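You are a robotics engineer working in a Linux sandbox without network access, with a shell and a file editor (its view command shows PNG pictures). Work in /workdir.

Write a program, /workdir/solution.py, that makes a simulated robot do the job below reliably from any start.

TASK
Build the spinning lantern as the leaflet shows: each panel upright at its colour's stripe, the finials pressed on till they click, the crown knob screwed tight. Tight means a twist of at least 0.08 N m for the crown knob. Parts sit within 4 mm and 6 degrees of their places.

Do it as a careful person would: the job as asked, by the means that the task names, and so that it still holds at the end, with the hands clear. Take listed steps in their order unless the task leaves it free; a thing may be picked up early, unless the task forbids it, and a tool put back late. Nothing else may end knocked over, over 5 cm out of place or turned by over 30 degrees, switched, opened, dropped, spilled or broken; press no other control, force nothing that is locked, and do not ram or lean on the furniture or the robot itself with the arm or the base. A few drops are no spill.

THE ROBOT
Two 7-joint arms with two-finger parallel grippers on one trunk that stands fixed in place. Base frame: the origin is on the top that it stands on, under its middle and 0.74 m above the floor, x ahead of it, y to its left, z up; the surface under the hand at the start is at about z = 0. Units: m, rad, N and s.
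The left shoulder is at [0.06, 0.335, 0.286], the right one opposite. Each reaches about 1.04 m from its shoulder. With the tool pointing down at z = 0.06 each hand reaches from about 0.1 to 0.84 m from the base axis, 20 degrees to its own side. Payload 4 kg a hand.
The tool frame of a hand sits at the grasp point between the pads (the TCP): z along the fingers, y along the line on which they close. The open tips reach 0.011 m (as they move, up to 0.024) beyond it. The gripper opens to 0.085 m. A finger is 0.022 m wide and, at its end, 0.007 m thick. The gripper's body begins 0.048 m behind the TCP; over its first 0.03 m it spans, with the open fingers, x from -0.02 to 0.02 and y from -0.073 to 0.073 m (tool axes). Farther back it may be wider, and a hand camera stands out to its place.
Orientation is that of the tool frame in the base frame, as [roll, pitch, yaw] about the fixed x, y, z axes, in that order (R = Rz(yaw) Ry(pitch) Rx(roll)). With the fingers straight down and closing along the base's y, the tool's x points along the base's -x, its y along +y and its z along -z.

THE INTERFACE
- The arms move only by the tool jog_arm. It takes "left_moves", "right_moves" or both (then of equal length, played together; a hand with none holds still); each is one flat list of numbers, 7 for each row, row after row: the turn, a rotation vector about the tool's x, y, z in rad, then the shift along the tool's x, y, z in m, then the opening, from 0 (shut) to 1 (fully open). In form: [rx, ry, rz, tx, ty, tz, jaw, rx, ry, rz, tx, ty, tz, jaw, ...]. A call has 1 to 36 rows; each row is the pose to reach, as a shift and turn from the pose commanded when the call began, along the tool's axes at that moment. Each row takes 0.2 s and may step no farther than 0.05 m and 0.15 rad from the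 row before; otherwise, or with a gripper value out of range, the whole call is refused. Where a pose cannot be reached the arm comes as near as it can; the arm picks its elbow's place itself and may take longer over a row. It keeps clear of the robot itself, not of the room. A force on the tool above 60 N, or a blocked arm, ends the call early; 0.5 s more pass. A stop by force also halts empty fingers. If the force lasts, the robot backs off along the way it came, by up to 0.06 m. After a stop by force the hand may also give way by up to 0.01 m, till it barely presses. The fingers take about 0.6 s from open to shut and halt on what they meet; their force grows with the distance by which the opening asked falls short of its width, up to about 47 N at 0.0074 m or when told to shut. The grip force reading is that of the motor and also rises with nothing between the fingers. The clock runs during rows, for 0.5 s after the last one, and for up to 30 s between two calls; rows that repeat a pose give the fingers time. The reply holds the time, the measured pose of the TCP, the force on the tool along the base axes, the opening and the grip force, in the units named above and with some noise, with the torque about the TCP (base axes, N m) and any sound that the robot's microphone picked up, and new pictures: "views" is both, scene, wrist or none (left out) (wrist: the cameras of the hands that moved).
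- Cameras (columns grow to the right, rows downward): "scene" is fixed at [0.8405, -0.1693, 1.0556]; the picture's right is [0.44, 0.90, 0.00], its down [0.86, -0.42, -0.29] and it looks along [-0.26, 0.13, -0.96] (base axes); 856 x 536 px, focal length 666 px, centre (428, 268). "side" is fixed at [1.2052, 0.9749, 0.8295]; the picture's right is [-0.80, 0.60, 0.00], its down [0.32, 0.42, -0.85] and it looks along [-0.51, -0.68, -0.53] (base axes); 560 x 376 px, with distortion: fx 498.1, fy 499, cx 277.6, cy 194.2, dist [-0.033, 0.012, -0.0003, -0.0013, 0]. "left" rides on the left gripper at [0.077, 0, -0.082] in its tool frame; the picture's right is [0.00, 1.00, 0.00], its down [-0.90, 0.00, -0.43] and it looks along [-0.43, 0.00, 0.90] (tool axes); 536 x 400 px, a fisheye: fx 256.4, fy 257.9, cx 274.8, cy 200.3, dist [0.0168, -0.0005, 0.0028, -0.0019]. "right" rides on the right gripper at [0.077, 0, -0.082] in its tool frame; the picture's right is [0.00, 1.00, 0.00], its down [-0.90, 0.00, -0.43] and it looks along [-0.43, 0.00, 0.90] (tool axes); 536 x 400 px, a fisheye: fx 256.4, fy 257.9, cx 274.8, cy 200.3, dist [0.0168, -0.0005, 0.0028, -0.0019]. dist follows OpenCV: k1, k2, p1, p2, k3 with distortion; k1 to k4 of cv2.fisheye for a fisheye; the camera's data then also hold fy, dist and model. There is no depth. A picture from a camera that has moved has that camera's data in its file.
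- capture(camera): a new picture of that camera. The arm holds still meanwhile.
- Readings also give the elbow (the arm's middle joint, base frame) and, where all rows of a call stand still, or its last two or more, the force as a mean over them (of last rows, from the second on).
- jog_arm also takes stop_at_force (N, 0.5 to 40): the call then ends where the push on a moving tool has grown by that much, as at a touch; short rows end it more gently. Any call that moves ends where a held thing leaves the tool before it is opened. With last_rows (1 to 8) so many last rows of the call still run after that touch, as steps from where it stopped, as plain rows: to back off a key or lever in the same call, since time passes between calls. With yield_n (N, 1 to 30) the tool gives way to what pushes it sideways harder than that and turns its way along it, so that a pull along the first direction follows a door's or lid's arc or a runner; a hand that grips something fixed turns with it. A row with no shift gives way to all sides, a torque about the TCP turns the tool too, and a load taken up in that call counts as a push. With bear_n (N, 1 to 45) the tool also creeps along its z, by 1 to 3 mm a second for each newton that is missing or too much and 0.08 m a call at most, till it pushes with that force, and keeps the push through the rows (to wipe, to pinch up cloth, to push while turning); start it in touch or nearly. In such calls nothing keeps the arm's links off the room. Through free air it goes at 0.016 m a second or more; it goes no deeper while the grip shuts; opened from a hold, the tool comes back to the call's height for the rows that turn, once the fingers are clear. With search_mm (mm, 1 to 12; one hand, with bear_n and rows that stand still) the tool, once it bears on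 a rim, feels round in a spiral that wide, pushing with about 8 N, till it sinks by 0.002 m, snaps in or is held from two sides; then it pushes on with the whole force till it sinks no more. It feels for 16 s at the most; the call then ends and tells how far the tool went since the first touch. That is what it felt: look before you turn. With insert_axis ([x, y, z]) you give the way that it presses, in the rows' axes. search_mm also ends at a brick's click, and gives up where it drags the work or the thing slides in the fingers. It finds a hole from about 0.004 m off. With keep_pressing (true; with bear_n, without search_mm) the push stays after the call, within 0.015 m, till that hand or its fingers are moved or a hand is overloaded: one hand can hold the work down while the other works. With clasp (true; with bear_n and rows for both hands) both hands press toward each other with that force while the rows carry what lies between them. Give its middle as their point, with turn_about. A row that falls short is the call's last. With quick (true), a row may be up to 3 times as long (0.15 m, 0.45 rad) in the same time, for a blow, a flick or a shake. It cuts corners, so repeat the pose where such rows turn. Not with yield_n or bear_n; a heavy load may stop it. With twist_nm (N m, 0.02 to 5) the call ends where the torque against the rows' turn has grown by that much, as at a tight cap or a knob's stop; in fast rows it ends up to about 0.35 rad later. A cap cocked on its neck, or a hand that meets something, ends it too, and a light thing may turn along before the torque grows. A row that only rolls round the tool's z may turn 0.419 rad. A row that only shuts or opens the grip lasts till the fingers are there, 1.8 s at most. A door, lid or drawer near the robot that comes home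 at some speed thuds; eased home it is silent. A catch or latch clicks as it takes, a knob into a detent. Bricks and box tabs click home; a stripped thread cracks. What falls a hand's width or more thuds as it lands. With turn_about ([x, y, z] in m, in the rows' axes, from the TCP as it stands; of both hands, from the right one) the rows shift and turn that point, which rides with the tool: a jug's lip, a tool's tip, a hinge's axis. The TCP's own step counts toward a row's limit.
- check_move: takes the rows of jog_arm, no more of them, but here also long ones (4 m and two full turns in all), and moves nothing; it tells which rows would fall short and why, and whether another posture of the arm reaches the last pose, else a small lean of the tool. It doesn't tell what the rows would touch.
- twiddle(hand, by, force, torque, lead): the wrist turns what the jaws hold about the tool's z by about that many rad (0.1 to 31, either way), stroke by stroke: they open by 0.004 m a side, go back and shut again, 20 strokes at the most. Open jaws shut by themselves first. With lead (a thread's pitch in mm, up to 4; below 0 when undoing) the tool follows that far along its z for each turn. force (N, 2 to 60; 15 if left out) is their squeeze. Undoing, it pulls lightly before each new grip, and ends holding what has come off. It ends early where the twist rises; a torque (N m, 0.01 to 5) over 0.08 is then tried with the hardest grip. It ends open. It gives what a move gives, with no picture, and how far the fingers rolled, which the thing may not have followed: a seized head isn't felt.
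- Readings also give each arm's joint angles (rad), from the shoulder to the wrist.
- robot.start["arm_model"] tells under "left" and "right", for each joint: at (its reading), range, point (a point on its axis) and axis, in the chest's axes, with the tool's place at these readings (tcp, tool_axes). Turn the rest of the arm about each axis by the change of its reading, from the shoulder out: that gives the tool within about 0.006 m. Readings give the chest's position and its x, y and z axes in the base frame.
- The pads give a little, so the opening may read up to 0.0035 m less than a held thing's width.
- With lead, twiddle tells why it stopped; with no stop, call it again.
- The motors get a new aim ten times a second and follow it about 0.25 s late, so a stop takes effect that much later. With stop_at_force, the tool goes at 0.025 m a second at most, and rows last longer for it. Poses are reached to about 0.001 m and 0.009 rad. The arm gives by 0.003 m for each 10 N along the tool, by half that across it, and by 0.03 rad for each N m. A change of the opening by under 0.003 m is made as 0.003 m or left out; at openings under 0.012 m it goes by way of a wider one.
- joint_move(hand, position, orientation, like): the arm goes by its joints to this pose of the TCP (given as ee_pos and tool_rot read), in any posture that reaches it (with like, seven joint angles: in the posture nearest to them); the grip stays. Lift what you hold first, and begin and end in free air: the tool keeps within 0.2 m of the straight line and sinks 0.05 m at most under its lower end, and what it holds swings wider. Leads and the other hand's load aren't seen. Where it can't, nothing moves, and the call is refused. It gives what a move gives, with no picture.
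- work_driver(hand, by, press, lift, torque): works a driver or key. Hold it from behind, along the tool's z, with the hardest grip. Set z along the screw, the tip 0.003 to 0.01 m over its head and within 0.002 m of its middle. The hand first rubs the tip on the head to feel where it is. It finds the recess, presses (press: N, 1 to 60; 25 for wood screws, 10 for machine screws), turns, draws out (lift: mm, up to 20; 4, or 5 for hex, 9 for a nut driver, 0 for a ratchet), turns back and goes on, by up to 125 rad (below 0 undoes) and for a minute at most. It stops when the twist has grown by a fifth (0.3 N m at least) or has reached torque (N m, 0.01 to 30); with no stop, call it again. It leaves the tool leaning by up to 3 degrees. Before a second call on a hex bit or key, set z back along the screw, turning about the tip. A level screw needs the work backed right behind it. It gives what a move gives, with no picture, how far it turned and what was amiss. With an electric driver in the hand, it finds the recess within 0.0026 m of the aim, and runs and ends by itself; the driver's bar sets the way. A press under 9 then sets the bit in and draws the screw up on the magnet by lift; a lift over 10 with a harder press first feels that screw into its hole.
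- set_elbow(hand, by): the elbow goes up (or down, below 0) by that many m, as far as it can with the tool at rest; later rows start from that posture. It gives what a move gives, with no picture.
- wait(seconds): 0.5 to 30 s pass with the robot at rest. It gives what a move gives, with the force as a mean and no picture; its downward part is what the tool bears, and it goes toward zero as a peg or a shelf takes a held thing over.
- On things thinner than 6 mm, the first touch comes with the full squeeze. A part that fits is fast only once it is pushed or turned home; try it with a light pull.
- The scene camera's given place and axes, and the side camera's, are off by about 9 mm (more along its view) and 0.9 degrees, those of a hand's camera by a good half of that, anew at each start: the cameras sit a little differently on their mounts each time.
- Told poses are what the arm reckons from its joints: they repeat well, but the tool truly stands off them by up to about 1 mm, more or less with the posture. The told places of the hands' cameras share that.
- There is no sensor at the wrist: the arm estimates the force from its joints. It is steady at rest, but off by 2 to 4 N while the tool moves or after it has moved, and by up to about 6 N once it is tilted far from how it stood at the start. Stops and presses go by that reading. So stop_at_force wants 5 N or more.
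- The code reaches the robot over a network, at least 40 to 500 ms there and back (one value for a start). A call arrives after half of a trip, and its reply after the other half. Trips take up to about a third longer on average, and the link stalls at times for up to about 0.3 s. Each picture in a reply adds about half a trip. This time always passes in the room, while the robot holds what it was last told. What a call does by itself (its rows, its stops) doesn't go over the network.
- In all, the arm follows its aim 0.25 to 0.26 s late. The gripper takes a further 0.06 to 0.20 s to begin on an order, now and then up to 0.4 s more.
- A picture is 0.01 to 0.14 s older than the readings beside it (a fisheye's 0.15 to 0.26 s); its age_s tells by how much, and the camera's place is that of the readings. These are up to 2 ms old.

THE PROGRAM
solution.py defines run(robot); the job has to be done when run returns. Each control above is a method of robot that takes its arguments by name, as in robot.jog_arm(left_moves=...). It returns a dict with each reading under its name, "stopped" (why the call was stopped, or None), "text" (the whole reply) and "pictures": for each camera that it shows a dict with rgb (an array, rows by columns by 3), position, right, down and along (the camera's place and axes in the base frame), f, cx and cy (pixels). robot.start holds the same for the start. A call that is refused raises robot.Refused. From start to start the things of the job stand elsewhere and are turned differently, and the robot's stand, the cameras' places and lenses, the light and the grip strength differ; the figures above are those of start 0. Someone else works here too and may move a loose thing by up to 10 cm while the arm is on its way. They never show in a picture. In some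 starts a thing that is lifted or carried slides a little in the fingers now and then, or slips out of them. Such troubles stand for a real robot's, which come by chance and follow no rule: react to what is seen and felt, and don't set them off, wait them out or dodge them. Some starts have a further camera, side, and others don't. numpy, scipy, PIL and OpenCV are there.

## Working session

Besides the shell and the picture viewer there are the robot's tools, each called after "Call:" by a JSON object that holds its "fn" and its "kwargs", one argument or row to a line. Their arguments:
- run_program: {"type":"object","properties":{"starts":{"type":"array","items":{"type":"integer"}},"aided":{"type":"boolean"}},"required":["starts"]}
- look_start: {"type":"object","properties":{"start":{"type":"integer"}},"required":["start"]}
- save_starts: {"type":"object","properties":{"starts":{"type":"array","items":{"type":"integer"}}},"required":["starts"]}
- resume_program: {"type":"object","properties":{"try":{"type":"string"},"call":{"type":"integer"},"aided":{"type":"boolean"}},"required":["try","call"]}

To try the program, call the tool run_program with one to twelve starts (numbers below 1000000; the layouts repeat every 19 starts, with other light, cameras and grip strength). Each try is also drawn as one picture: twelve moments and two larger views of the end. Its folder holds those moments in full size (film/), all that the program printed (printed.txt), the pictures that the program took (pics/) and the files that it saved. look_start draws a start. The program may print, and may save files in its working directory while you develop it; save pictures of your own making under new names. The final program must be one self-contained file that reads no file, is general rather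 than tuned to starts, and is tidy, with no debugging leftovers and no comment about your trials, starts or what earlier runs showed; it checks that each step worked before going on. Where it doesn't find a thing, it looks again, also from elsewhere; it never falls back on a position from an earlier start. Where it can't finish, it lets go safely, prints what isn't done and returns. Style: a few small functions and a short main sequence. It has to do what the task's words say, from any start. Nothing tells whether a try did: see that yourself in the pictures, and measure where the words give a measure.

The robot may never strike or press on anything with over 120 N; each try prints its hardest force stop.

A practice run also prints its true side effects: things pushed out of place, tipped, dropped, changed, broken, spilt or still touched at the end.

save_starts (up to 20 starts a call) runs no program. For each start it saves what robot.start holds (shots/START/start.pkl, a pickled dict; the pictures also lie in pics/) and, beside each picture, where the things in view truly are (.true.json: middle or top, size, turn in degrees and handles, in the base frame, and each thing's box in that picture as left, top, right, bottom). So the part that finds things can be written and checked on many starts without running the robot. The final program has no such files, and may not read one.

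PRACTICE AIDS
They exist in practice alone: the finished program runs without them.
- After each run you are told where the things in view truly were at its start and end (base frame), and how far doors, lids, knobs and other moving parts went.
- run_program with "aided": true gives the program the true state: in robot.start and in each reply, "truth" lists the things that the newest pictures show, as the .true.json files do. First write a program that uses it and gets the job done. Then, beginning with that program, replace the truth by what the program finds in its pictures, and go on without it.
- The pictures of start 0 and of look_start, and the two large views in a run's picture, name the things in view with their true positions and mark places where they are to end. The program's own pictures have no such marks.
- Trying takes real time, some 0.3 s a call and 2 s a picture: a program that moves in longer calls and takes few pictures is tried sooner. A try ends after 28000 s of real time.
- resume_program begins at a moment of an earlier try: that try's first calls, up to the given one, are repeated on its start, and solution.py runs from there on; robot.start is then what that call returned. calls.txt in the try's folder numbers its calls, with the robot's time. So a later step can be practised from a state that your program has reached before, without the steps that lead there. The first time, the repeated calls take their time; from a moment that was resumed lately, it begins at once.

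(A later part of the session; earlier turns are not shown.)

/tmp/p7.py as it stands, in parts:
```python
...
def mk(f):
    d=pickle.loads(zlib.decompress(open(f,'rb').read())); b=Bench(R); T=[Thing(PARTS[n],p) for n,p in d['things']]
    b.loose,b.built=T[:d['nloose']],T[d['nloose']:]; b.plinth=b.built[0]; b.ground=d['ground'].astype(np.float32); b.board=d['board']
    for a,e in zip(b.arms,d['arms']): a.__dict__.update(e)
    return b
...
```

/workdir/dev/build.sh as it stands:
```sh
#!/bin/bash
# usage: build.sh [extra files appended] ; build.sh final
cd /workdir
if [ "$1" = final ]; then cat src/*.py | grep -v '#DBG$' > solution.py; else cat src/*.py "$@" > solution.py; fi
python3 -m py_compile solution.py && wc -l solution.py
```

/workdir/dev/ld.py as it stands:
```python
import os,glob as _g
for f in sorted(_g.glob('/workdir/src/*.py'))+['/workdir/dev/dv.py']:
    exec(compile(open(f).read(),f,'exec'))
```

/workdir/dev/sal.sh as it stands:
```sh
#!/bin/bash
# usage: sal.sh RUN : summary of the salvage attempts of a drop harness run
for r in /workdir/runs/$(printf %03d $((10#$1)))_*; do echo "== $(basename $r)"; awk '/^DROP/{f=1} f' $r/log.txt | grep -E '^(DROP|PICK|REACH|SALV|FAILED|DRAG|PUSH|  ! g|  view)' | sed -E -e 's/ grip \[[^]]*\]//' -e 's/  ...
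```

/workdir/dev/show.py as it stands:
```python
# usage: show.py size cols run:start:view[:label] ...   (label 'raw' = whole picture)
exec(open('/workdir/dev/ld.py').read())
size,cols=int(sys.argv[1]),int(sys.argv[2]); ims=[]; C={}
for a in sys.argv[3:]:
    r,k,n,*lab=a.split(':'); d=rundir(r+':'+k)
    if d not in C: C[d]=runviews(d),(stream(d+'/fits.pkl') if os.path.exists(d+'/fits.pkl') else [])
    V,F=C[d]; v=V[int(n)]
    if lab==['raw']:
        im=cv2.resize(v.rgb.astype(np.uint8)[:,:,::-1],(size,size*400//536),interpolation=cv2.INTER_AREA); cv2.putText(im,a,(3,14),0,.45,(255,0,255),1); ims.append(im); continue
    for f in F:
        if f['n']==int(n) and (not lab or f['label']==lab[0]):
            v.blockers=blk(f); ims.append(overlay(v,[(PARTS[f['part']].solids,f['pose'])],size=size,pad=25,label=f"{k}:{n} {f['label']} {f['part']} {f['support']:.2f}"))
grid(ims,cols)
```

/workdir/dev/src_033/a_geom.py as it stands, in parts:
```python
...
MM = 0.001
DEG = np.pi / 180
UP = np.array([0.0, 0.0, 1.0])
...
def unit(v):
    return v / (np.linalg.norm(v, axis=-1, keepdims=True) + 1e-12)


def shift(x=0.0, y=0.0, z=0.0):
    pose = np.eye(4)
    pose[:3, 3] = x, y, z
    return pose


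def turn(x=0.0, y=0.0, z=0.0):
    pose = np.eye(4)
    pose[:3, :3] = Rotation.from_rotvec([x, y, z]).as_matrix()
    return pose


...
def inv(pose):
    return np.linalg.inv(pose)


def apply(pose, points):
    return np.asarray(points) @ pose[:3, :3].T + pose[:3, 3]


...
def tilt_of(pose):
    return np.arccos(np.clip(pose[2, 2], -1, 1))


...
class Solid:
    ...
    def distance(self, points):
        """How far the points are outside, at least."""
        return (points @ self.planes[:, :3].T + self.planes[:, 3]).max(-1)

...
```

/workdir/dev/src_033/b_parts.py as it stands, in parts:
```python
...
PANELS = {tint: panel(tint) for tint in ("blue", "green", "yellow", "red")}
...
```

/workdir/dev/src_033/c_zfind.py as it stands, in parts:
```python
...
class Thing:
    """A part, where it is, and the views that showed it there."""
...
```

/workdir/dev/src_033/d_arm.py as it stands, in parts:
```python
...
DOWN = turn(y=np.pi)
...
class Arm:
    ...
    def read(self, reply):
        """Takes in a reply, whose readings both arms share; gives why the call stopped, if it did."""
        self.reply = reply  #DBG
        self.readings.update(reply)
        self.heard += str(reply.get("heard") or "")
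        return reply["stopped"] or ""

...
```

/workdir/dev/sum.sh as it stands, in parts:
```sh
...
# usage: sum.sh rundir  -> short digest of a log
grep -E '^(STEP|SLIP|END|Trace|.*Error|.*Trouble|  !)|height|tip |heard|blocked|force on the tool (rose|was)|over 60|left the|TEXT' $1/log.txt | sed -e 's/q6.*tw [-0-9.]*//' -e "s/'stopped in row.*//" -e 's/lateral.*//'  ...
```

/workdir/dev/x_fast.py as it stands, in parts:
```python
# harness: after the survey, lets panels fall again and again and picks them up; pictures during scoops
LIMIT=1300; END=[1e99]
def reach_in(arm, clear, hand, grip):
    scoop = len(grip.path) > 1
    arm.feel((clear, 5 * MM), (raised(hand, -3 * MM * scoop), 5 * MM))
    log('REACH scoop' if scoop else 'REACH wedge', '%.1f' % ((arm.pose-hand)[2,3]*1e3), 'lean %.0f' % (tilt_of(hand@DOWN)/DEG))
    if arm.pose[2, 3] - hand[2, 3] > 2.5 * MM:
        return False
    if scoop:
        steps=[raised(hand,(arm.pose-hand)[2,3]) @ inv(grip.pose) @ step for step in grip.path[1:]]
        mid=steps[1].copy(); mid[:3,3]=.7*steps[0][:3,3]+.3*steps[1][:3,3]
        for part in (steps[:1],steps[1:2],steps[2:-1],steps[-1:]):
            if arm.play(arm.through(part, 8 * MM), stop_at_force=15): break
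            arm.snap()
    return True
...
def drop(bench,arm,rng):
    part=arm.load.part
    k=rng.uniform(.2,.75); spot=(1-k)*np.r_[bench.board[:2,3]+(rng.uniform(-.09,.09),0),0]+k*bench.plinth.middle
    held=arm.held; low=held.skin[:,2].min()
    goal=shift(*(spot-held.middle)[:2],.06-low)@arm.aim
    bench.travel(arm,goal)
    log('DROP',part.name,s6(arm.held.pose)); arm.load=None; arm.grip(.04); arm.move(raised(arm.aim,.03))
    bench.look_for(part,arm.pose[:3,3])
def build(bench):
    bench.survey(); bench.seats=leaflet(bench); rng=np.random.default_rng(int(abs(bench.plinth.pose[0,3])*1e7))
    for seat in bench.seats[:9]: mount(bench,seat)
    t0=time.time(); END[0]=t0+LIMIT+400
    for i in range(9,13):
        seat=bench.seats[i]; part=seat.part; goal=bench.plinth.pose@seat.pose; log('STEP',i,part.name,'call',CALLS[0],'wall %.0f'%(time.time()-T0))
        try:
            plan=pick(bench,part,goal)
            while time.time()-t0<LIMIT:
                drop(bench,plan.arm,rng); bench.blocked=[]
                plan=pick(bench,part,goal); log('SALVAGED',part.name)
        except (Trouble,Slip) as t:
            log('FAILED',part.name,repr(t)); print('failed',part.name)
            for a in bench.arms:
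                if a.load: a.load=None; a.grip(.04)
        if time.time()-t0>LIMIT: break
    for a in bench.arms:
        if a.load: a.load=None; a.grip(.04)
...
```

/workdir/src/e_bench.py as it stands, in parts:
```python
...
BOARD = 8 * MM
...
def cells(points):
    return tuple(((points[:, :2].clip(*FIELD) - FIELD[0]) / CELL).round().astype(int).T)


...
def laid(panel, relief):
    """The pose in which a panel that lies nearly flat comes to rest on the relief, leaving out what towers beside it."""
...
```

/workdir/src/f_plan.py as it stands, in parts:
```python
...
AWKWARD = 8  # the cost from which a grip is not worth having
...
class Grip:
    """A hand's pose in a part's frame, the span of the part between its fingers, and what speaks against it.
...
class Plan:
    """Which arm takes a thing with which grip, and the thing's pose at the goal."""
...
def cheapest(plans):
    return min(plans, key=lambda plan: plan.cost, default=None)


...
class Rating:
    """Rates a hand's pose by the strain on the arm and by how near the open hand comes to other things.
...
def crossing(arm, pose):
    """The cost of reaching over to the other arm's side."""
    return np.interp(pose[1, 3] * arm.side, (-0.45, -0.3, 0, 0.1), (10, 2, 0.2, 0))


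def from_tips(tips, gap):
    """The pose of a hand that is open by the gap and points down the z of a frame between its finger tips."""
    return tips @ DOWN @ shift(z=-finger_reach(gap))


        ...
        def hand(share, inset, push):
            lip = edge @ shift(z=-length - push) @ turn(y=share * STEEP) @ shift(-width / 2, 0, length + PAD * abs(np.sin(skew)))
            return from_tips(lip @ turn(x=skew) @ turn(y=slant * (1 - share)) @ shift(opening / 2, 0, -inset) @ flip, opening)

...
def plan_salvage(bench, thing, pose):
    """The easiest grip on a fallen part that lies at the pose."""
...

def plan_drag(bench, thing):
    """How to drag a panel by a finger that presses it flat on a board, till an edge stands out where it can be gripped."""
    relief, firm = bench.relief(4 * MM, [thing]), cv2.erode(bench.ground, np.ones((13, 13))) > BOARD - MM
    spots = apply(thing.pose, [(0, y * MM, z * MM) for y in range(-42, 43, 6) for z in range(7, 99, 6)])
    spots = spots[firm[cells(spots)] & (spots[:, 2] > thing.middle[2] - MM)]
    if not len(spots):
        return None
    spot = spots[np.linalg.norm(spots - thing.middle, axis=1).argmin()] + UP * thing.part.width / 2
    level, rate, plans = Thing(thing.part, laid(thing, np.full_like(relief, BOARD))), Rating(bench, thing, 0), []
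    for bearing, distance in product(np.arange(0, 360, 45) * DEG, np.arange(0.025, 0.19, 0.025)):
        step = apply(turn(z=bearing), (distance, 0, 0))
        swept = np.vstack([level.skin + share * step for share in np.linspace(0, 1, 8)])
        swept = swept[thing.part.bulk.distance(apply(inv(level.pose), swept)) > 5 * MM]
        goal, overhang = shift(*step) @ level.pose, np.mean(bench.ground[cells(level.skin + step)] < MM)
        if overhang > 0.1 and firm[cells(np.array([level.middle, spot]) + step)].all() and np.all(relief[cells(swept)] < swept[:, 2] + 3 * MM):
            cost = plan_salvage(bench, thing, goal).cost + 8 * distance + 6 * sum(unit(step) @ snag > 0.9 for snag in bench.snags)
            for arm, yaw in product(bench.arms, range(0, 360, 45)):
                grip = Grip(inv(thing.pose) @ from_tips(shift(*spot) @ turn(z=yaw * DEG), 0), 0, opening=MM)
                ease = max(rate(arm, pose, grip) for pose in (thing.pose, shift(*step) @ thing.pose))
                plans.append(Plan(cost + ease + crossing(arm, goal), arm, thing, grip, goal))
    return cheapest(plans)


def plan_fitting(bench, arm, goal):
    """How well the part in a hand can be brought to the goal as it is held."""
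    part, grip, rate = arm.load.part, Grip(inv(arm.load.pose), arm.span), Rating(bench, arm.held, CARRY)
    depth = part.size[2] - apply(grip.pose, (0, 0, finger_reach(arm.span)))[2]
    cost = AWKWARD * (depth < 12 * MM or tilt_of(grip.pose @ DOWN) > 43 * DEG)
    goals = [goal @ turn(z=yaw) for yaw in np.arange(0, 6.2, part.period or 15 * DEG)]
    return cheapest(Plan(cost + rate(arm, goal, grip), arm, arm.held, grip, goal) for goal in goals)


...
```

View /workdir/start0/pics/000_scene.png

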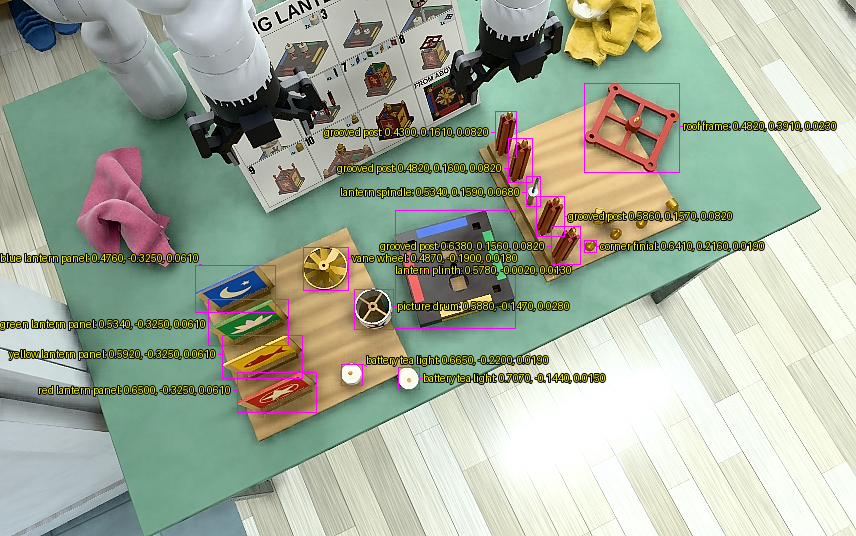

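```bash
cd /workdir && grep -B14 "FAILED red panel" runs/036_start105/log.txt | cut -c1-260 | sed -e 's/gap.*F \[/F [/' ; echo; awk '/^DROP/{f=1} f' runs/036_start90/log.txt | grep -vE "^    [lr] " | head -32 | cut -c1-150 | tr '\n' ';'; sed -n '/^def is_tumbled/,$p' src/c_zfind.py
```

```text
    l #391 play3  t 944.1 p [ 0.545  -0.0581  0.1859] err [1.5 1.3 -1.2 | 0.2 -0.5 0.1] F [ 1.5  0.1 -0.1] q6 1.8 q7 -0.9 ey 0.04 sw -0.20 tw 0.9  
    r #392 play4  t 945.8 p [ 0.34   -0.3599  0.3602] err [0.0 -0.1 -0.2 | 0.2 -0.0 -0.1] F [0.5 0.4 0.1] q6 1.5 q7 0.1 ey -0.33 sw 0.02 tw 0.1  
    l #393 play7  t 947.7 p [ 0.5726 -0.0681  0.1825] err [0.0 0.0 0.0 | 0.0 0.0 0.0] F [-0.1  0.2 -0.9] q6 2.0 q7 -0.8 ey 0.04 sw 0.27 tw 0.8  
      TEXT left hand out of reach, approached as far as the arm can: row 4 (row 4: the arm is stretched; short by 0.014 m and 0.0 rad) | left joints allow a turn about the tool's z of: [3.84, -2.269] [0.0, 0.29, 0.29]
    l #394 play2  t 951.5 p [ 0.5709 -0.0664  0.2025] err [-1.5 -1.8 0.5 | -0.3 0.6 -0.2] F [1.5 0.2 0.3] q6 2.0 q7 -0.8 ey 0.04 sw 0.50 tw 0.8  
    l #395 ELBOW 0.50 -> 0.48 t 952.5 p [ 0.5708 -0.0664  0.2021] err [-1.7 -1.7 0.9 | -0.3 0.6 -0.2] F [1.6 0.2 0.5] q6 2.1 q7 -0.8 ey 0.04 sw 0.48 tw 0.8  
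    l #396 play3  t 953.9 p [ 0.5488 -0.0498  0.203 ] err [1.5 1.7 -1.4 | 0.2 -0.4 0.2] F [ 2.7 -0.4 -0.7] q6 1.8 q7 -0.6 ey 0.01 sw -0.90 tw 0.9  
    l #397 ELBOW -0.90 -> -0.41 t 955.9 p [ 0.5489 -0.05    0.203 ] err [1.6 1.9 -1.5 | 0.2 -0.5 0.2] F [ 2.6 -0.4  0.4] q6 1.8 q7 -0.8 ey 0.04 sw -0.41 tw 0.9  
    r #398 play4  t 957.6 p [ 0.34   -0.3597  0.3602] err [0.0 -0.3 -0.2 | -0.3 -0.1 0.5] F [ 0.7  0.8 -0.2] q6 1.5 q7 0.1 ey -0.33 sw 0.02 tw 0.1  
    l #399 play7  t 959.4 p [ 0.5754 -0.0621  0.1943] err [-0.0 0.0 0.0 | 0.0 0.0 0.0] F [ 0.7 -1.4 -0.8] q6 2.0 q7 -0.8 ey 0.04 sw 0.17 tw 0.8  
      TEXT left hand out of reach, approached as far as the arm can: row 4 (row 4: joint 4, 6 at its end (1 is at the shoulder); short by 0.014 m and 0.0 rad) | left joints allow a turn about the tool's z of: [3.84, -2.269] [0.12, 0.31, 0.21]
    l #400 play2  t 964.8 p [ 0.5764 -0.0623  0.212 ] err [0.7 1.2 2.1 | -0.7 1.0 -0.0] F [ 1.4  1.  -2. ] q6 2.0 q7 -0.8 ey 0.04 sw 0.36 tw 0.8  
    l #401 ELBOW 0.36 -> 0.17 t 965.8 p [ 0.5762 -0.063   0.2127] err [0.5 1.5 1.2 | -0.7 1.1 -0.1] F [ 0.4  0.3 -2. ] q6 2.0 q7 -0.8 ey 0.04 sw 0.17 tw 0.8  
    l #402 play3  t 967.3 p [ 0.5505 -0.0448  0.215 ] err [-1.6 -1.0 -2.4 | 1.0 -1.0 -0.1] F [ 0.6  2.2 -0.8] q6 1.8 q7 -0.8 ey 0.05 sw -0.24 tw 0.9  
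FAILED red panel Trouble("the left arm's way is blocked")

DROP blue panel [545.8 -72.1 162.1 | 0.1 -1.7 -1.4];  view 61 right;  view 62 right;  view 63 right;   review roof frame 0.80/243 [ 1.2908 -2.708   0.9744];   tumbled? blue panel [538.5 -251.1 7.3 | 0.5 19.7 -2.6] 0.28 0.68/488;found blue panel [538.5 -251.1 7.3 | 0.5 19.7 -2.6] 0;PICK blue panel right cost 1.00 grip [-4.6 0.0 101.3 | 113.4 113.4 25.1] open 22 own 0.5 hold [0.0 0.0 104.4 | 127.3 127.3 -0.0] at [538.5 -251.1 8.6 ;  view 64 right;  fit sight blue panel v64 sup 0.80/224 d [0.1 -0.7 -0.1 | 0.0 0.0 0.3] at [538.5 -251.8 8.4 | 0.6 19.7 -2.3];  fit both blue panel v64 sup 0.71/714 d [0.2 0.1 -0.6 | -0.1 0.0 -0.0] at [538.5 -250.9 7.9 | 0.4 19.7 -2.6];REACH wedge -0.6 lean 5;  ! grab failed;  ! not sighted or grabbed;  view 65 right;  view 66 right;  view 67 right;   tumbled? blue panel [612.6 -281.9 157.2 | -17.2 -103.4 -139.7] 0.22 0.22/812;   tumbled? blue panel [575.1 -253.3 7.4 | 0.0 0.0 -2.5] 0.09 0.59/520;   tumbled? blue panel [575.1 -253.3 7.4 | 0.0 0.1 177.5] 0.07 0.59/523;  view 68 right;  view 69 right;  view 70 right;  view 71 right;   review roof frame 0.77/146 [-0.6119  1.9299  0.6541];   tumbled? blue panel [629.2 -362.4 146.8 | -33.1 -109.7 -110.3] 0.22 0.31/688;   tumbled? blue panel [660.0 -257.0 211.1 | -37.4 -118.9 -81.4] 0.19 0.23/742;   tumbled? blue panel [577.4 -204.1 54.3 | -2.8 -126.4 125.3] 0.15 0.51/648;  view 72 left;  view 73 left;  view 74 left;  view 75 left;def is_tumbled(part, pose):
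    """Tells whether a part is neither in its rack nor, if it has none, nearly level on the table or a board."""
    if part.racked:
        return tilt_of(pose) > 8 * DEG or abs(pose[2, 3] - part.level) > 3 * MM
    return apply(pose, part.bulk.points)[:, 2].min() > 14 * MM or 25 * DEG < tilt_of(pose) < 80 * DEG


def refit(views, part, pose, reaches=(8, 5, 3, 2, 2), rise=4, twist=20):
    """Fits a part that rests on something, in the nearest views that show it."""
    middle = Thing(part, pose).middle
    views = sorted((view for view in views if view.shows(view.project(middle))), key=lambda view: np.linalg.norm(view.pose[:3, 3] - middle))
    if is_tumbled(part, pose):
        return fit(views[:4], part.fallen, pose, (4, 4, rise, rise, rise, 5), reaches, shift(*middle))
    lean = 0.5 if is_lying(pose) else part.lean
    return fit(views[:4], part.solids + part.cover, pose, (6, 6, 0.05 if part.racked else rise, lean, lean, twist), reaches, shift(*middle))


def fit_at(views, part, place):
    """The best fit at a rough place; the small round parts may have toppled."""
    starts = [place]
    if part in (FINIAL, KNOB):
        starts += [place @ shift(z=part.width / 2) @ turn(z=way * DEG) @ turn(y=np.pi / 2) @ shift(z=-part.slices[0]) for way in range(0, 360, 45)]
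    if part is POST:
        starts = [place @ turn(z=yaw * DEG) for yaw in (0, 30, 60)]
    if part.flat:
        starts = [place @ shift(x=aside * MM) @ turn(z=yaw * DEG) for aside in (-5, 0, 5) for yaw in (-12, 0, 12)]
    best = max((refit(views, part, start, (9, 6, 4, 3)) for start in starts), key=lambda found: found.support)
    return refit(views, part, best.pose, (4, 3, 2, 2))


def search(views, part, zone, known, count):
    """Up to count things of a kind, none of them where a known thing is."""
    places = [place for place in likely_places(views, part, zone, count + 20) if not any(thing.covers(Thing(part, place).middle) for thing in known)]
    things = []
    for found in sorted((fit_at(views, part, place) for place in places[:count + 4]), key=lambda found: -found.support):
        thing = Thing(part, found.pose, views)
        thing.support = found.support  #DBG
        if found.support > 0.52 and found.count > 25 and not any(other.covers(point) for other in known + things for point in [thing.middle] + [thing.pose[:3, 3]] * part.racked):
            things.append(thing)
    return things[:count]


def swarm(volume, inside, outside, random):
    """The pose that puts the inside points where the volume is full and the outside ones where it is empty, by breeding the best guesses.

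    Gives that pose, from the volume's corner, and how well it does so."""
    probes = np.vstack([inside, outside])
    weights = np.r_[np.full(len(inside), 1 / len(inside)), np.full(len(outside), -0.7 / len(outside))]
    odds = volume.ravel().astype(float) ** 4 + 1e-12
    middles = np.transpose(np.unravel_index(random.choice(odds.size, 4000, p=odds / odds.sum()), volume.shape)).astype(float)
    turns, volume = Rotation.from_quat(random.normal(size=(4000, 4))), np.pad(volume, 1)
    for spread in np.geomspace(1, 0.04, 28):
        spots = (probes @ turns.as_matrix().transpose(0, 2, 1) / CELL + middles[:, None] + 1.5).astype(int).clip(0, np.array(volume.shape) - 1)
        scores = volume[spots[..., 0], spots[..., 1], spots[..., 2]] @ weights
        best = np.argsort(-scores)[:150].repeat(10)
        noise = spread * random.normal(size=(len(best), 6)) * (np.arange(len(best)) % 10 > 0)[:, None]
        middles, turns = middles[best] + noise[:, :3] * (0.1 * np.ptp(inside, axis=0).max() / CELL), Rotation.from_rotvec(0.3 * noise[:, 3:]) * turns[best]
    return shift(*middles[0] * CELL) @ turn(*turns[0].as_rotvec()), scores.max()


def waviness(view, part, pose):
    """How much a view shows of the wavy line along a panel's foot, as a dip between two stretches of the panel's colour."""
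    band = np.array([[(0, side * y, z) for z in range(9, 23)] for side in (1, -1) for y in range(12, 32)]) * MM
    pixels = view.project(apply(pose, band))
    scores = tint_score(part.tint, view.colours(pixels))
    field = np.minimum(scores[:, :3].max(1), scores[:, -3:].max(1))
    return np.mean((field - scores[:, 2:-2].min(1)).clip(0, 0.15) * (field > LIKENESS[part.tint][0]) * view.shows(pixels).all(1))


def right_way_up(views, part, pose):
    """Of the two poses that fit a panel's field, the one with the wavy line at the foot."""
    if not part.flat:
        return pose
    return max(pose, pose @ shift(z=106 * MM) @ turn(x=np.pi), key=lambda pose: sum(waviness(view, part, pose) for view in views))


def search_tumbled(views, part, zone, known, count):
    """Up to count things of a kind that lie or lean anyhow, none of them in a known thing."""
    body, random = [solid for solid in part.solids if solid.tint == part.tint], np.random.default_rng(0)
    points = skin(body, part.size.max() / 30)
    middle, size = (points.min(0) + points.max(0)) / 2, np.ptp(points, axis=0)
    grown = middle + (points - middle) * (1 + 12 * MM / size * (size > 5 * MM))
    grown = grown[np.min([solid.distance(grown) for solid in body], axis=0) > 3 * MM]
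    inside, outside = (random.permutation(points)[:130] - middle for points in (points, grown))
    images = [stray_likeness(view, part, known) for view in views]
    volume = np.dstack([level_map(views, images, level_grid(zone, height)) for height in np.arange(0, 0.21, CELL)]) ** 2
    views, things = [view.behind(known) for view in views], []
    least_merit, least_count = (0.5, 170) if part.flat else (0.55, part.size.max() / MM)
    for _ in range(3):
        local, score = swarm(volume, inside, outside, random)
        found = Fit(shift(*zone[0]) @ local @ shift(*-middle), 0, 0)
        for _ in range(3):
            rough = found.pose @ shift(*middle)
            starts = [shift(z=random.normal() * 0.1 * size.max()) @ rough @ turn(*random.normal(size=3) * 0.2) @ turn(x=way * np.pi / 2) for way in range(24)]
            fits = [fit(views, part.fallen, start @ shift(*-middle), (8,) * 6, (13, 9, 6, 4, 3), rough) for start in starts]
            found = max(fits + [found], key=Fit.merit)
        found = fit(views, part.fallen, right_way_up(views, part, found.pose), (3,) * 6, (4, 3, 2, 2), rough)
        log('   tumbled?', part.name, s6(found.pose), '%.2f %.2f/%d' % (score, found.support, found.count))  #DBG
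        thing = Thing(part, found.pose, views)
        clear = score > 0.2 and found.merit() > least_merit and found.count > least_count
        if clear and thing.skin[:, 2].min() > -5 * MM and not any(other.contains(thing.middle) for other in known + things):
            things.append(thing)
        if len(things) == count:
            break
        spots = (apply(local, points - middle) / CELL).round().astype(int)
        volume[tuple(slice(max(0, low - 2), high + 3) for low, high in zip(spots.min(0), spots.max(0)))] = 0
    return things
```

```bash
cd /workdir && awk '/^DROP/{f=1} f' runs/036_start90/log.txt | grep -E "^    [lr] |^REACH|^  !|^PICK" | sed -n '6,16p' | cut -c1-250 | sed -e 's/q6.*tw [-0-9.]*//' -e 's/err \[[^]]*\]//' ; python3 dev/show.py 400 4 36:90:63:raw 36:90:64:raw 36:90:66:raw 36:90:84:raw
```

```text
    r #231 play6  t 466.4 p [ 0.5634 -0.091   0.2095]  gap 0.0399 0.1 F [-1.3 -0.2  0.6]   
PICK blue panel right cost 1.00 grip [-4.6 0.0 101.3 | 113.4 113.4 25.1] open 22 own 0.5 hold [0.0 0.0 104.4 | 127.3 127.3 -0.0] at [538.5 -251.1 8.6 | 0.5 19.7 -2.6] goal False
    r #233 play10  t 488.1 p [ 0.5663 -0.1982  0.1896]  gap 0.0221 0.0 F [-1.9  0.4 -0.9]   
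    r #234 play5  t 489.8 p [ 0.5675 -0.2531  0.18  ]  gap 0.0221 0.0 F [-1.5  0.2  0.2]   
    r #236 play2  t 491.5 p [ 0.5645 -0.2519  0.1793]  gap 0.0221 0.0 F [-2.  -1.4 -0.9]   
    r #237 play16 {'stop_at_force': 8} t 495.4 p [ 0.5679 -0.2518  0.1048]  gap 0.0221 0.1 F [-2.2 -3.2  0.6]   
REACH wedge -0.6 lean 5
    r #238 play1  t 496.8 p [ 0.5703 -0.2513  0.1093]  gap 0.0026 24.4 F [-2.  -0.3  5.5]   
    r #239 play29  t 503.2 p [ 0.5682 -0.2525  0.2151]  gap 0.0 23.2 F [ 0.  -0.3  0.9]  stopped in row 29 (right hand): the held thing left the tool; the commanded pose is now the
  ! grab failed
    r #240 play1  t 504.5 p [ 0.5682 -0.2525  0.2151]  gap 0.0221 0.1 F [ 0.  -0.4  0.9]   
```

View /tmp/a.png

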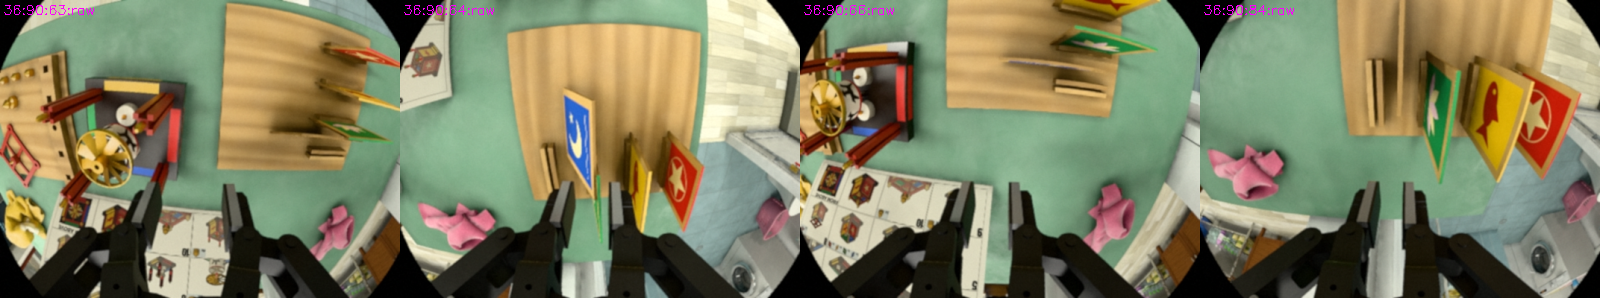

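```bash
cd /workdir && python3 - <<'E'
s=open('src/f_plan.py').read()
a=s.index('def plan_drag(bench, thing):'); b=s.index('def plan_fitting(')
new='''def plan_drag(bench, thing):
    """How to drag a panel by a finger that presses it flat on the board: out over the rim, where it can be gripped, or else to the middle."""
    relief, firm = bench.relief(4 * MM, [thing]), cv2.erode(bench.ground, np.ones((13, 13))) > BOARD - MM
    spots = apply(thing.pose, [(0, y * MM, z * MM) for y in range(-42, 43, 6) for z in range(7, 99, 6)]) + UP * thing.part.width / 2
    spots = spots[firm[cells(spots)] & (spots[:, 2] > thing.middle[2])]
    level, rate, plans = Thing(thing.part, laid(thing, np.full_like(relief, BOARD))), Rating(bench, thing, 0), []
    middle = (0, 115)
    for place in [middle] + [(116, y) for y in range(100, 181, 20)] + [(x, 181) for x in range(-4, 117, 24)]:
        step = (apply(bench.board, np.r_[place, 0] * MM) - level.middle) * (1, 1, 0)
        swept = np.vstack([level.skin + share * step for share in np.linspace(0, 1, 10)])
        swept = swept[thing.part.bulk.distance(apply(inv(level.pose), swept)) > 5 * MM]
        usable, goal = spots[firm[cells(spots + step)]], shift(*step) @ level.pose
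        if len(usable) and np.linalg.norm(step) > 15 * MM and np.all(relief[cells(swept)] < swept[:, 2] + 3 * MM):
            spot = usable[np.linalg.norm(usable - thing.middle, axis=1).argmin()]
            cost = 1.8 * AWKWARD if place is middle else plan_salvage(bench, thing, goal).cost
            cost += 5 * np.linalg.norm(step) + 6 * sum(unit(step) @ snag > 0.9 for snag in bench.snags)
            for arm, yaw in product(bench.arms, range(0, 360, 45)):
                grip = Grip(inv(thing.pose) @ from_tips(shift(*spot) @ turn(z=yaw * DEG), 0), 0, opening=MM)
                ease = max(rate(arm, pose, grip) for pose in (thing.pose, shift(*step) @ thing.pose))
                plans.append(Plan(cost + (ease + crossing(arm, goal)) / 2, arm, thing, grip, goal))
    return cheapest(plans)


'''
open('src/f_plan.py','w').write(s[:a]+new+s[b:])
E
cat > /tmp/p9.py <<'E'
import sys
src=open('/tmp/p7.py').read().split("if __name__")[0]; exec(src)
for f in sys.argv[1:]:
  b=mk('runs/'+f+'/state09.pkz'); P=PANELS['blue']; b.loose=[t for t in b.loose if t.part is not P]; row=[]; t0=time.time()
  for yaw in range(0,90,15):
    pose=b.board@shift(-.03,.125,.0095)@turn(z=yaw*DEG)@turn(y=np.pi/2)@shift(z=-.0525); t=Thing(P,pose); b.loose.append(t)
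    q=plan_drag(b,t)
    if q:
        p=plan_salvage(b,t,q.goal); m=apply(inv(b.board),Thing(P,q.goal).middle)*1e3; h=q.goal@p.grip.pose
        row.append('%4.1f %s%4.1f L%.0f %3.0f,%3.0f'%(q.cost,p.arm.name[0],p.cost,tilt_of(h@DOWN)/DEG,m[0],m[1]))
    else: row.append('none')
    b.loose.pop()
  print(f,' | '.join(row),'%.0fs'%(time.time()-t0),flush=True)
E
(python3 /tmp/p9.py 033_start105 033_start94 033_start99 & python3 /tmp/p9.py 029_start90 026_start72 033_start100 > /tmp/o2; wait; cat /tmp/o2)
```

```text
033_start105  7.6 l 6.6 L55 116,181 | 10.9 r 9.9 L50 116,181 | 10.4 r 9.6 L55  92,181 | 10.3 r 9.6 L55  92,181 |  7.8 l 7.0 L55 116,160 |  7.2 l 6.3 L55 116,181 41s
033_start94  7.7 l 7.1 L55  68,181 |  7.9 l 7.0 L55 116,181 |  9.7 l 9.0 L55  92,181 |  9.1 l 8.5 L55  68,181 |  7.3 l 6.8 L55  44,181 |  7.3 l 6.6 L55  92,181 44s
033_start99  7.5 l 6.9 L55  68,181 |  8.0 l 7.2 L55 116,181 |  9.8 l 9.1 L55  92,181 |  9.5 l 8.8 L55  92,181 |  7.3 l 6.8 L55  44,181 |  7.3 l 6.6 L55  92,181 37s
029_start90  8.2 l 7.3 L55 116,181 | 11.9 r11.0 L50 116,180 | 16.5 r15.6 L50 116,181 | 14.7 r21.9 L33   0,115 |  8.6 l 8.1 L55  44,181 |  7.4 l 6.8 L55  68,181 39s
026_start72 14.7 r21.9 L33   0,115 | 11.5 r10.7 L55 116,181 |  9.4 r 8.6 L55 116,181 | 10.0 r 9.3 L55  92,181 |  9.6 l 8.9 L55 116,140 |  7.9 l 7.1 L55 116,181 34s
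033_start100 14.7 r21.9 L33   0,115 | 13.6 r12.8 L50 116,181 | 10.7 r 9.9 L55 116,181 | 14.7 r21.9 L33   0,115 | 14.6 r21.4 L33   0,115 | 14.6 r21.2 L33   0,115 29s
```

```bash
cd /workdir && python3 - <<'E'
s=open('dev/x_fast.py').read()
s=s.replace("'lean %.0f' % (tilt_of(hand@DOWN)/DEG))","'sl %.0f sk %.0f' % (np.arcsin(abs(grip.pose[0,2]))/DEG, np.arctan(np.divide(*sorted(abs(grip.pose[1:3,2]))))/DEG))")
s=s.replace("for part in (steps[:1],steps[1:2],steps[2:-1],steps[-1:]):","for part in (steps[:2],steps[2:]):")
s=s.replace("LIMIT=1300","LIMIT=1700")
s=s.replace("""    for a in bench.arms:
        if a.load: a.load=None; a.grip(.04)
_grab""","""    for a in bench.arms:
        if a.load: drop(bench,a,rng)
_grab""")
open('dev/x_fast.py','w').write(s)
E
dev/build.sh dev/dbg.py dev/x_fast.py; cp -r src dev/src_037
```

```text
1971 solution.py
```

Call:
{"fn": "run_program", "kwargs": {
  "starts": [99,90,94,105]
}}

```text
start 99: the program ran to its end; ended at 1620 s after 534 calls; force stops 0; side effects: none; picture: runs/037_start99/film.png
truly, at the start (base frame, m): lantern plinth middle [0.502, 0.002, 0.013], turned 179.0 degrees; battery tea light middle [0.681, -0.216, 0.019], turned -13.0 degrees; battery tea light middle [0.693, -0.388, 0.019], turned -105.0 degrees; lantern spindle middle [0.563, 0.162, 0.068], turned 97.0 degrees; picture drum middle [0.637, -0.044, 0.02], turned -147.0 degrees; vane wheel middle [0.487, -0.19, 0.018], turned 90.0 degrees; grooved post middle [0.666, 0.174, 0.082], turned 97.0 degrees; grooved post middle [0.615, 0.168, 0.082], turned 97.0 degrees; grooved post middle [0.511, 0.156, 0.082], turned 97.0 degrees; grooved post middle [0.46, 0.15, 0.082], turned 97.0 degrees; red lantern panel middle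 [0.65, -0.325, 0.061], turned 90.0 degrees; yellow lantern panel middle [0.592, -0.325, 0.061], turned 90.0 degrees; green lantern panel middle [0.534, -0.325, 0.061], turned 90.0 degrees; blue lantern panel middle [0.476, -0.325, 0.061], turned 90.0 degrees; roof frame middle [0.491, 0.299, 0.023], turned 97.0 degrees; corner finial middle [0.639, 0.234, 0.016], turned -116.0 degrees
truly, at the end (base frame, m): lantern plinth middle [0.502, 0.002, 0.013], turned 179.0 degrees; battery tea light middle [0.474, 0.003, 0.029], turned 104.0 degrees; battery tea light middle [0.53, 0.002, 0.029], turned -48.0 degrees; lantern spindle middle [0.502, 0.002, 0.068], turned 77.0 degrees; picture drum middle [0.503, 0.003, 0.091], turned -136.0 degrees; vane wheel middle [0.502, 0.002, 0.121], turned 112.0 degrees; grooved post middle [0.555, -0.054, 0.081], turned 89.0 degrees; grooved post middle [0.558, 0.056, 0.081], turned 88.0 degrees; grooved post middle [0.446, -0.052, 0.081], turned 89.0 degrees; grooved post middle [0.448, 0.058, 0.081], turned 89.0 degrees; red lantern panel middle [0.651, -0.325, 0.061], turned 90.0 degrees; yellow lantern panel middle [0.593, -0.325, 0.061], turned 90.0 degrees; green lantern panel middle [0.535, -0.324, 0.061], turned 90.0 degrees; blue lantern panel middle [0.568, -0.208, 0.01], turned 88.0 degrees; roof frame middle [0.491, 0.299, 0.023], turned 97.0 degrees; corner finial middle [0.636, 0.236, 0.016], turned 150.0 degrees
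failed blue panel

start 90: the program ran to its end; ended at 608 s after 275 calls; force stops 0; side effects: none; picture: runs/037_start90/film.png
truly, at the start (base frame, m): lantern plinth middle [0.546, 0.014, 0.013], turned -7.0 degrees; battery tea light middle [0.693, -0.232, 0.019], turned -177.0 degrees; battery tea light middle [0.703, -0.17, 0.019], turned 43.0 degrees; lantern spindle middle [0.557, 0.168, 0.068], turned 88.0 degrees; picture drum middle [0.612, -0.173, 0.028], turned -177.0 degrees; vane wheel middle [0.513, -0.144, 0.018], turned -165.0 degrees; grooved post middle [0.661, 0.165, 0.082], turned 88.0 degrees; grooved post middle [0.609, 0.166, 0.082], turned 88.0 degrees; grooved post middle [0.505, 0.169, 0.082], turned 88.0 degrees; grooved post middle [0.453, 0.171, 0.082], turned 88.0 degrees; red lantern panel middle [0.683, -0.32, 0.061], turned 89.0 degrees; yellow lantern panel middle [0.625, -0.319, 0.061], turned 89.0 degrees; green lantern panel middle [0.567, -0.318, 0.061], turned 89.0 degrees; blue lantern panel middle [0.509, -0.316, 0.061], turned 89.0 degrees; roof frame middle [0.48, 0.359, 0.023], turned -144.0 degrees; corner finial middle [0.664, 0.225, 0.019], turned 88.0 degrees
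truly, at the end (base frame, m): lantern plinth middle [0.546, 0.014, 0.013], turned -7.0 degrees; battery tea light middle [0.519, 0.018, 0.029], turned -79.0 degrees; battery tea light middle [0.574, 0.011, 0.029], turned 36.0 degrees; lantern spindle middle [0.545, 0.015, 0.068], turned 18.0 degrees; picture drum middle [0.546, 0.015, 0.091], turned -118.0 degrees; vane wheel middle [0.545, 0.014, 0.121], turned -145.0 degrees; grooved post middle [0.593, -0.047, 0.081], turned 83.0 degrees; grooved post middle [0.484, -0.033, 0.081], turned 83.0 degrees; grooved post middle [0.607, 0.062, 0.081], turned 83.0 degrees; grooved post middle [0.498, 0.076, 0.081], turned 83.0 degrees; red lantern panel middle [0.679, -0.312, 0.061], turned 91.0 degrees; yellow lantern panel middle [0.619, -0.313, 0.061], turned 91.0 degrees; green lantern panel middle [0.56, -0.314, 0.06], turned 91.0 degrees; blue lantern panel middle [0.456, -0.189, 0.009], turned -110.0 degrees; roof frame middle [0.48, 0.359, 0.023], turned -144.0 degrees; corner finial middle [0.664, 0.225, 0.019], turned 88.0 degrees
^^^^^^^^^^^^^^^^^^^^^^^^^^^^^^^^^^^^^^^^^^^^^^^^^^^^^^^^
  File "solution.py", line 1889, in g
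    CALLS[0]+=1; return f(**k)
                        ~^^^^^
           ~~~~~~~~~~~~^^
Refused: moves must be a list of 7 to 252 entries

start 94: the program ran to its end; ended at 1618 s after 569 calls; force stops 0; side effects: none; picture: runs/037_start94/film.png
truly, at the start (base frame, m): lantern plinth middle [0.493, 0.022, 0.013], turned 101.0 degrees; battery tea light middle [0.622, -0.217, 0.019], turned -172.0 degrees; battery tea light middle [0.559, -0.233, 0.019], turned 95.0 degrees; lantern spindle middle [0.565, 0.17, 0.068], turned 90.0 degrees; picture drum middle [0.649, -0.082, 0.02], turned -4.0 degrees; vane wheel middle [0.505, -0.148, 0.018], turned 44.0 degrees; grooved post middle [0.669, 0.17, 0.082], turned 90.0 degrees; grooved post middle [0.617, 0.17, 0.082], turned 90.0 degrees; grooved post middle [0.513, 0.17, 0.082], turned 90.0 degrees; grooved post middle [0.461, 0.17, 0.082], turned 90.0 degrees; red lantern panel middle [0.65, -0.325, 0.061], turned 90.0 degrees; yellow lantern panel middle [0.592, -0.325, 0.061], turned 90.0 degrees; green lantern panel middle [0.534, -0.325, 0.061], turned 90.0 degrees; blue lantern panel middle [0.476, -0.325, 0.061], turned 90.0 degrees; roof frame middle [0.466, 0.333, 0.023], turned 87.0 degrees; corner finial middle [0.67, 0.23, 0.019], turned 90.0 degrees
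truly, at the end (base frame, m): lantern plinth middle [0.493, 0.022, 0.013], turned 101.0 degrees; battery tea light middle [0.488, 0.049, 0.029], turned 123.0 degrees; battery tea light middle [0.498, -0.006, 0.029], turned 63.0 degrees; lantern spindle middle [0.493, 0.022, 0.068], turned 27.0 degrees; picture drum middle [0.493, 0.022, 0.091], turned 20.0 degrees; vane wheel middle [0.494, 0.022, 0.121], turned 62.0 degrees; grooved post middle [0.428, 0.066, 0.081], turned 11.0 degrees; grooved post middle [0.557, -0.022, 0.081], turned 11.0 degrees; grooved post middle [0.449, -0.042, 0.081], turned 11.0 degrees; grooved post middle [0.537, 0.086, 0.081], turned 101.0 degrees; red lantern panel middle [0.653, -0.35, 0.06], turned 79.0 degrees; yellow lantern panel middle [0.596, -0.34, 0.06], turned 79.0 degrees; green lantern panel middle [0.539, -0.329, 0.06], turned 79.0 degrees; blue lantern panel middle [0.577, -0.142, 0.01], turned 83.0 degrees; roof frame middle [0.466, 0.333, 0.023], turned 87.0 degrees; corner finial middle [0.67, 0.23, 0.019], turned 90.0 degrees
failed blue panel

start 105: the program ran to its end; ended at 1714 s after 592 calls; force stops 0; side effects: none; picture: runs/037_start105/film.png
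truly, at the start (base frame, m): lantern plinth middle [0.552, 0.107, 0.013], turned -82.0 degrees; battery tea light middle [0.712, -0.179, 0.014], turned 100.0 degrees; battery tea light middle [0.665, -0.058, 0.019], turned 90.0 degrees; lantern spindle middle [0.556, 0.269, 0.068], turned 93.0 degrees; picture drum middle [0.587, -0.09, 0.028], turned 90.0 degrees; vane wheel middle [0.482, -0.052, 0.018], turned -124.0 degrees; grooved post middle [0.66, 0.275, 0.082], turned 93.0 degrees; grooved post middle [0.608, 0.272, 0.082], turned 93.0 degrees; grooved post middle [0.504, 0.267, 0.082], turned 93.0 degrees; grooved post middle [0.452, 0.264, 0.082], turned 93.0 degrees; red lantern panel middle [0.65, -0.225, 0.061], turned 90.0 degrees; yellow lantern panel middle [0.592, -0.225, 0.061], turned 90.0 degrees; green lantern panel middle [0.534, -0.225, 0.061], turned 90.0 degrees; blue lantern panel middle [0.476, -0.225, 0.061], turned 90.0 degrees; roof frame middle [0.459, 0.475, 0.023], turned 71.0 degrees; corner finial middle [0.658, 0.335, 0.019], turned 93.0 degrees
truly, at the end (base frame, m): lantern plinth middle [0.552, 0.107, 0.013], turned -82.0 degrees; battery tea light middle [0.549, 0.136, 0.029], turned -173.0 degrees; battery tea light middle [0.556, 0.08, 0.029], turned 67.0 degrees; lantern spindle middle [0.552, 0.107, 0.068], turned 33.0 degrees; picture drum middle [0.552, 0.107, 0.091], turned 88.0 degrees; vane wheel middle [0.552, 0.107, 0.121], turned -74.0 degrees; grooved post middle [0.614, 0.06, 0.081], turned 98.0 degrees; grooved post middle [0.599, 0.169, 0.081], turned 98.0 degrees; grooved post middle [0.505, 0.045, 0.081], turned 98.0 degrees; grooved post middle [0.49, 0.154, 0.081], turned 98.0 degrees; red lantern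 panel middle [0.649, -0.24, 0.061], turned 89.0 degrees; yellow lantern panel middle [0.593, -0.23, 0.061], turned 89.0 degrees; green lantern panel middle [0.535, -0.229, 0.061], turned 89.0 degrees; blue lantern panel middle [0.678, -0.123, 0.01], turned 76.0 degrees; roof frame middle [0.459, 0.475, 0.023], turned 71.0 degrees; corner finial middle [0.658, 0.335, 0.019], turned 93.0 degrees
failed blue panel
```

```bash
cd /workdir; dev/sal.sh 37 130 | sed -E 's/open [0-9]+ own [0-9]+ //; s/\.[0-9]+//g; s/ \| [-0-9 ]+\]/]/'
```

```text
== 037_start105

DROP v65
r 21 [564 -55 9]
DRAG right cost 7 [160   0   0.    ] v68
l 7 [721 -55 9] v71 | scoop -0 sl 35 sk 0 v72 | X v74
l 10 [719 -61 9] v77 | scoop -0 sl 35 sk 0 v78 | X v80
l 14 [716 -67 9]
DRAG right cost 7 [  9 -28   0.    ] v83
l 7 [726 -95 9] v86 | scoop -0 sl 35 sk 18 v87 | X v89
l 11 [724 -101 9] v92 | scoop -0 sl 35 sk 18 v93 | X v95
l 15 [721 -107 9]
DRAG right cost 7 [ 3 51  0.    ] v98
l 6 [726 -57 9] v101 | scoop -0 sl 35 sk 18 v102 | X v104
l 10 [724 -63 9] v107 | scoop -0 sl 35 sk 18 v108 | X v110
l 14 [721 -68 9]
DRAG right cost 8 [  3 -69   0.    ] v113
l 7 [725 -137 9] v116 | scoop -0 sl 35 sk 18 v117 | X v119
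l 11 [723 -143 9] v122 | scoop -0 sl 35 sk 18 v123 | X v125
l 15 [721 -149 9] v128 | scoop -0 sl 35 sk 18 v129 | SALVAGED
DROP v131
r 21 [630 -54 9]
DRAG right cost 7 [95  1 -0.    ] v134
l 6 [726 -54 9] v137 | scoop -0 sl 35 sk 0 v138 | X v140
l 10 [724 -60 9] v143 | scoop -0 sl 35 sk 0 v144 | X v146
l 15 [723 -65 9]
DRAG right cost 7 [  2 -29  -0.    ] v149
l 7 [726 -93 9] v152 | scoop -0 sl 35 sk 18 v153 | X v155
l 11 [724 -99 9] v158 | scoop -0 sl 35 sk 18 v159 | X v161
l 15 [721 -106 9]
DRAG right cost 8 [  3 -29   0.    ] v164
l 7 [726 -135 9] v167 | FAILED Trouble('time')

== 037_start90

DROP v61
r 1 [588 -191 51] v64 | wedge -0 sl 25 sk 0 | SALVAGED
DROP v65
r 9 [413 -169 3] v68 | scoop -2 sl 40 sk 18 v69 | X v71
r 12 [406 -170 3]
DRAG right cost 8 [219  48   0.    ]

== 037_start94

DROP v61
r 21 [557 -198 9]
DRAG right cost 7 [145  58   0.    ] v64
l 7 [704 -142 9] v67 | scoop -0 sl 35 sk 0 v68 | X v70
l 8 [703 -147 9] v73 | scoop -0 sl 35 sk 0 v74 | X v76
l 11 [702 -153 9] v79 | scoop 0 sl 35 sk 0 v80 | X v82
r 12 [702 -158 9]
DRAG right cost 8 [25 17  0.    ] v85
l 8 [730 -139 9] v88 | scoop -0 sl 35 sk 18 v89 | X v91
l 11 [728 -146 9] v94 | scoop 0 sl 35 sk 18 v95 | X v97
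l 11 [728 -153 9] v100 | scoop 0 sl 35 sk 18 v101 | X v103
l 13 [728 -159 9] v106 | scoop -1 sl 40 sk 0 v107 | X v109
l 11 [729 -163 9] v112 | scoop 0 sl 35 sk 18 v113 | X v115
r 14 [730 -169 9] v118 | scoop 2 sl 35 sk 18 | X v119
r 15 [729 -169 9] v122 | scoop 49 sl 40 sk 18 | X v123
r 18 [729 -169 9]
DRAG right cost 15 [-118  -38    0.    ] v126
r 21 [611 -191 9]
DRAG right cost 19 [114  61   0.    ] v129
l 15 [665 -169 9]
DRAG right cost 12 [ 61 -21   0.    ] v132
l 8 [730 -193 9] v135 | scoop 2 sl 35 sk 18 v136 | X v138
l 9 [729 -216 9] v141 | scoop 1 sl 35 sk 18 v142 | X v144
r 9 [722 -243 9] v147 | scoop 51 sl 35 sk 34 | X v148
r 13 [722 -243 9]
DRAG right cost 8 [ 2 85 -0.    ] v151
r 21 [727 -156 9]
DRAG right cost 8 [-97  -0   -0.    ] v154 | FAILED  could not be picked up')

== 037_start99

DROP v61
r 21 [520 -206 9]
DRAG right cost 7 [184  63   0.    ] v64
l 7 [687 -147 9] v67 | scoop -0 sl 35 sk 0 v68 | X v70
l 11 [686 -154 9] v73 | scoop 0 sl 35 sk 0 v74 | X v76
l 12 [687 -161 9]
DRAG right cost 7 [41 17 -0.    ] v79
l 7 [726 -144 9] v82 | scoop 0 sl 35 sk 18 v83 | X v85
l 8 [726 -151 9] v88 | scoop -0 sl 35 sk 0 v89 | X v91
l 11 [726 -156 9] v94 | scoop -0 sl 35 sk 18 v95 | X v97
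l 13 [725 -164 9]
DRAG right cost 11 [ 3 18  0.    ] v100
l 11 [730 -144 9] v103 | scoop 0 sl 35 sk 18 v104 | X v106
l 15 [729 -147 9]
DRAG right cost 10 [ -0 -17   0.    ] v109
l 10 [729 -165 9] v112 | scoop -1 sl 40 sk 0 v113 | X v115
r 21 [729 -171 9]
DRAG right cost 15 [-116  -36    0.    ] v118
r 21 [649 -195 9]
DRAG right cost 14 [79 32  -0.    ] v121
l 11 [726 -165 9] v124 | scoop 0 sl 35 sk 18 v125 | X v127
r 17 [726 -171 9]
DRAG right cost 15 [-113  -37     0.    ] v130
r 21 [650 -197 9]
DRAG right cost 14 [-37 -12   0.    ] v133
r 21 [622 -207 9]
DRAG right cost 15 [106  41  -0.    ] v136
l 15 [723 -168 9] v139 | scoop -0 sl 35 sk 18 v140 | X v142
l 16 [722 -174 9]
DRAG right cost 15 [-109  -37   -0.    ] v145
r 21 [650 -198 9]
DRAG right cost 14 [-38 -13   0.    ] v148 | FAILED  could not be picked up')
```

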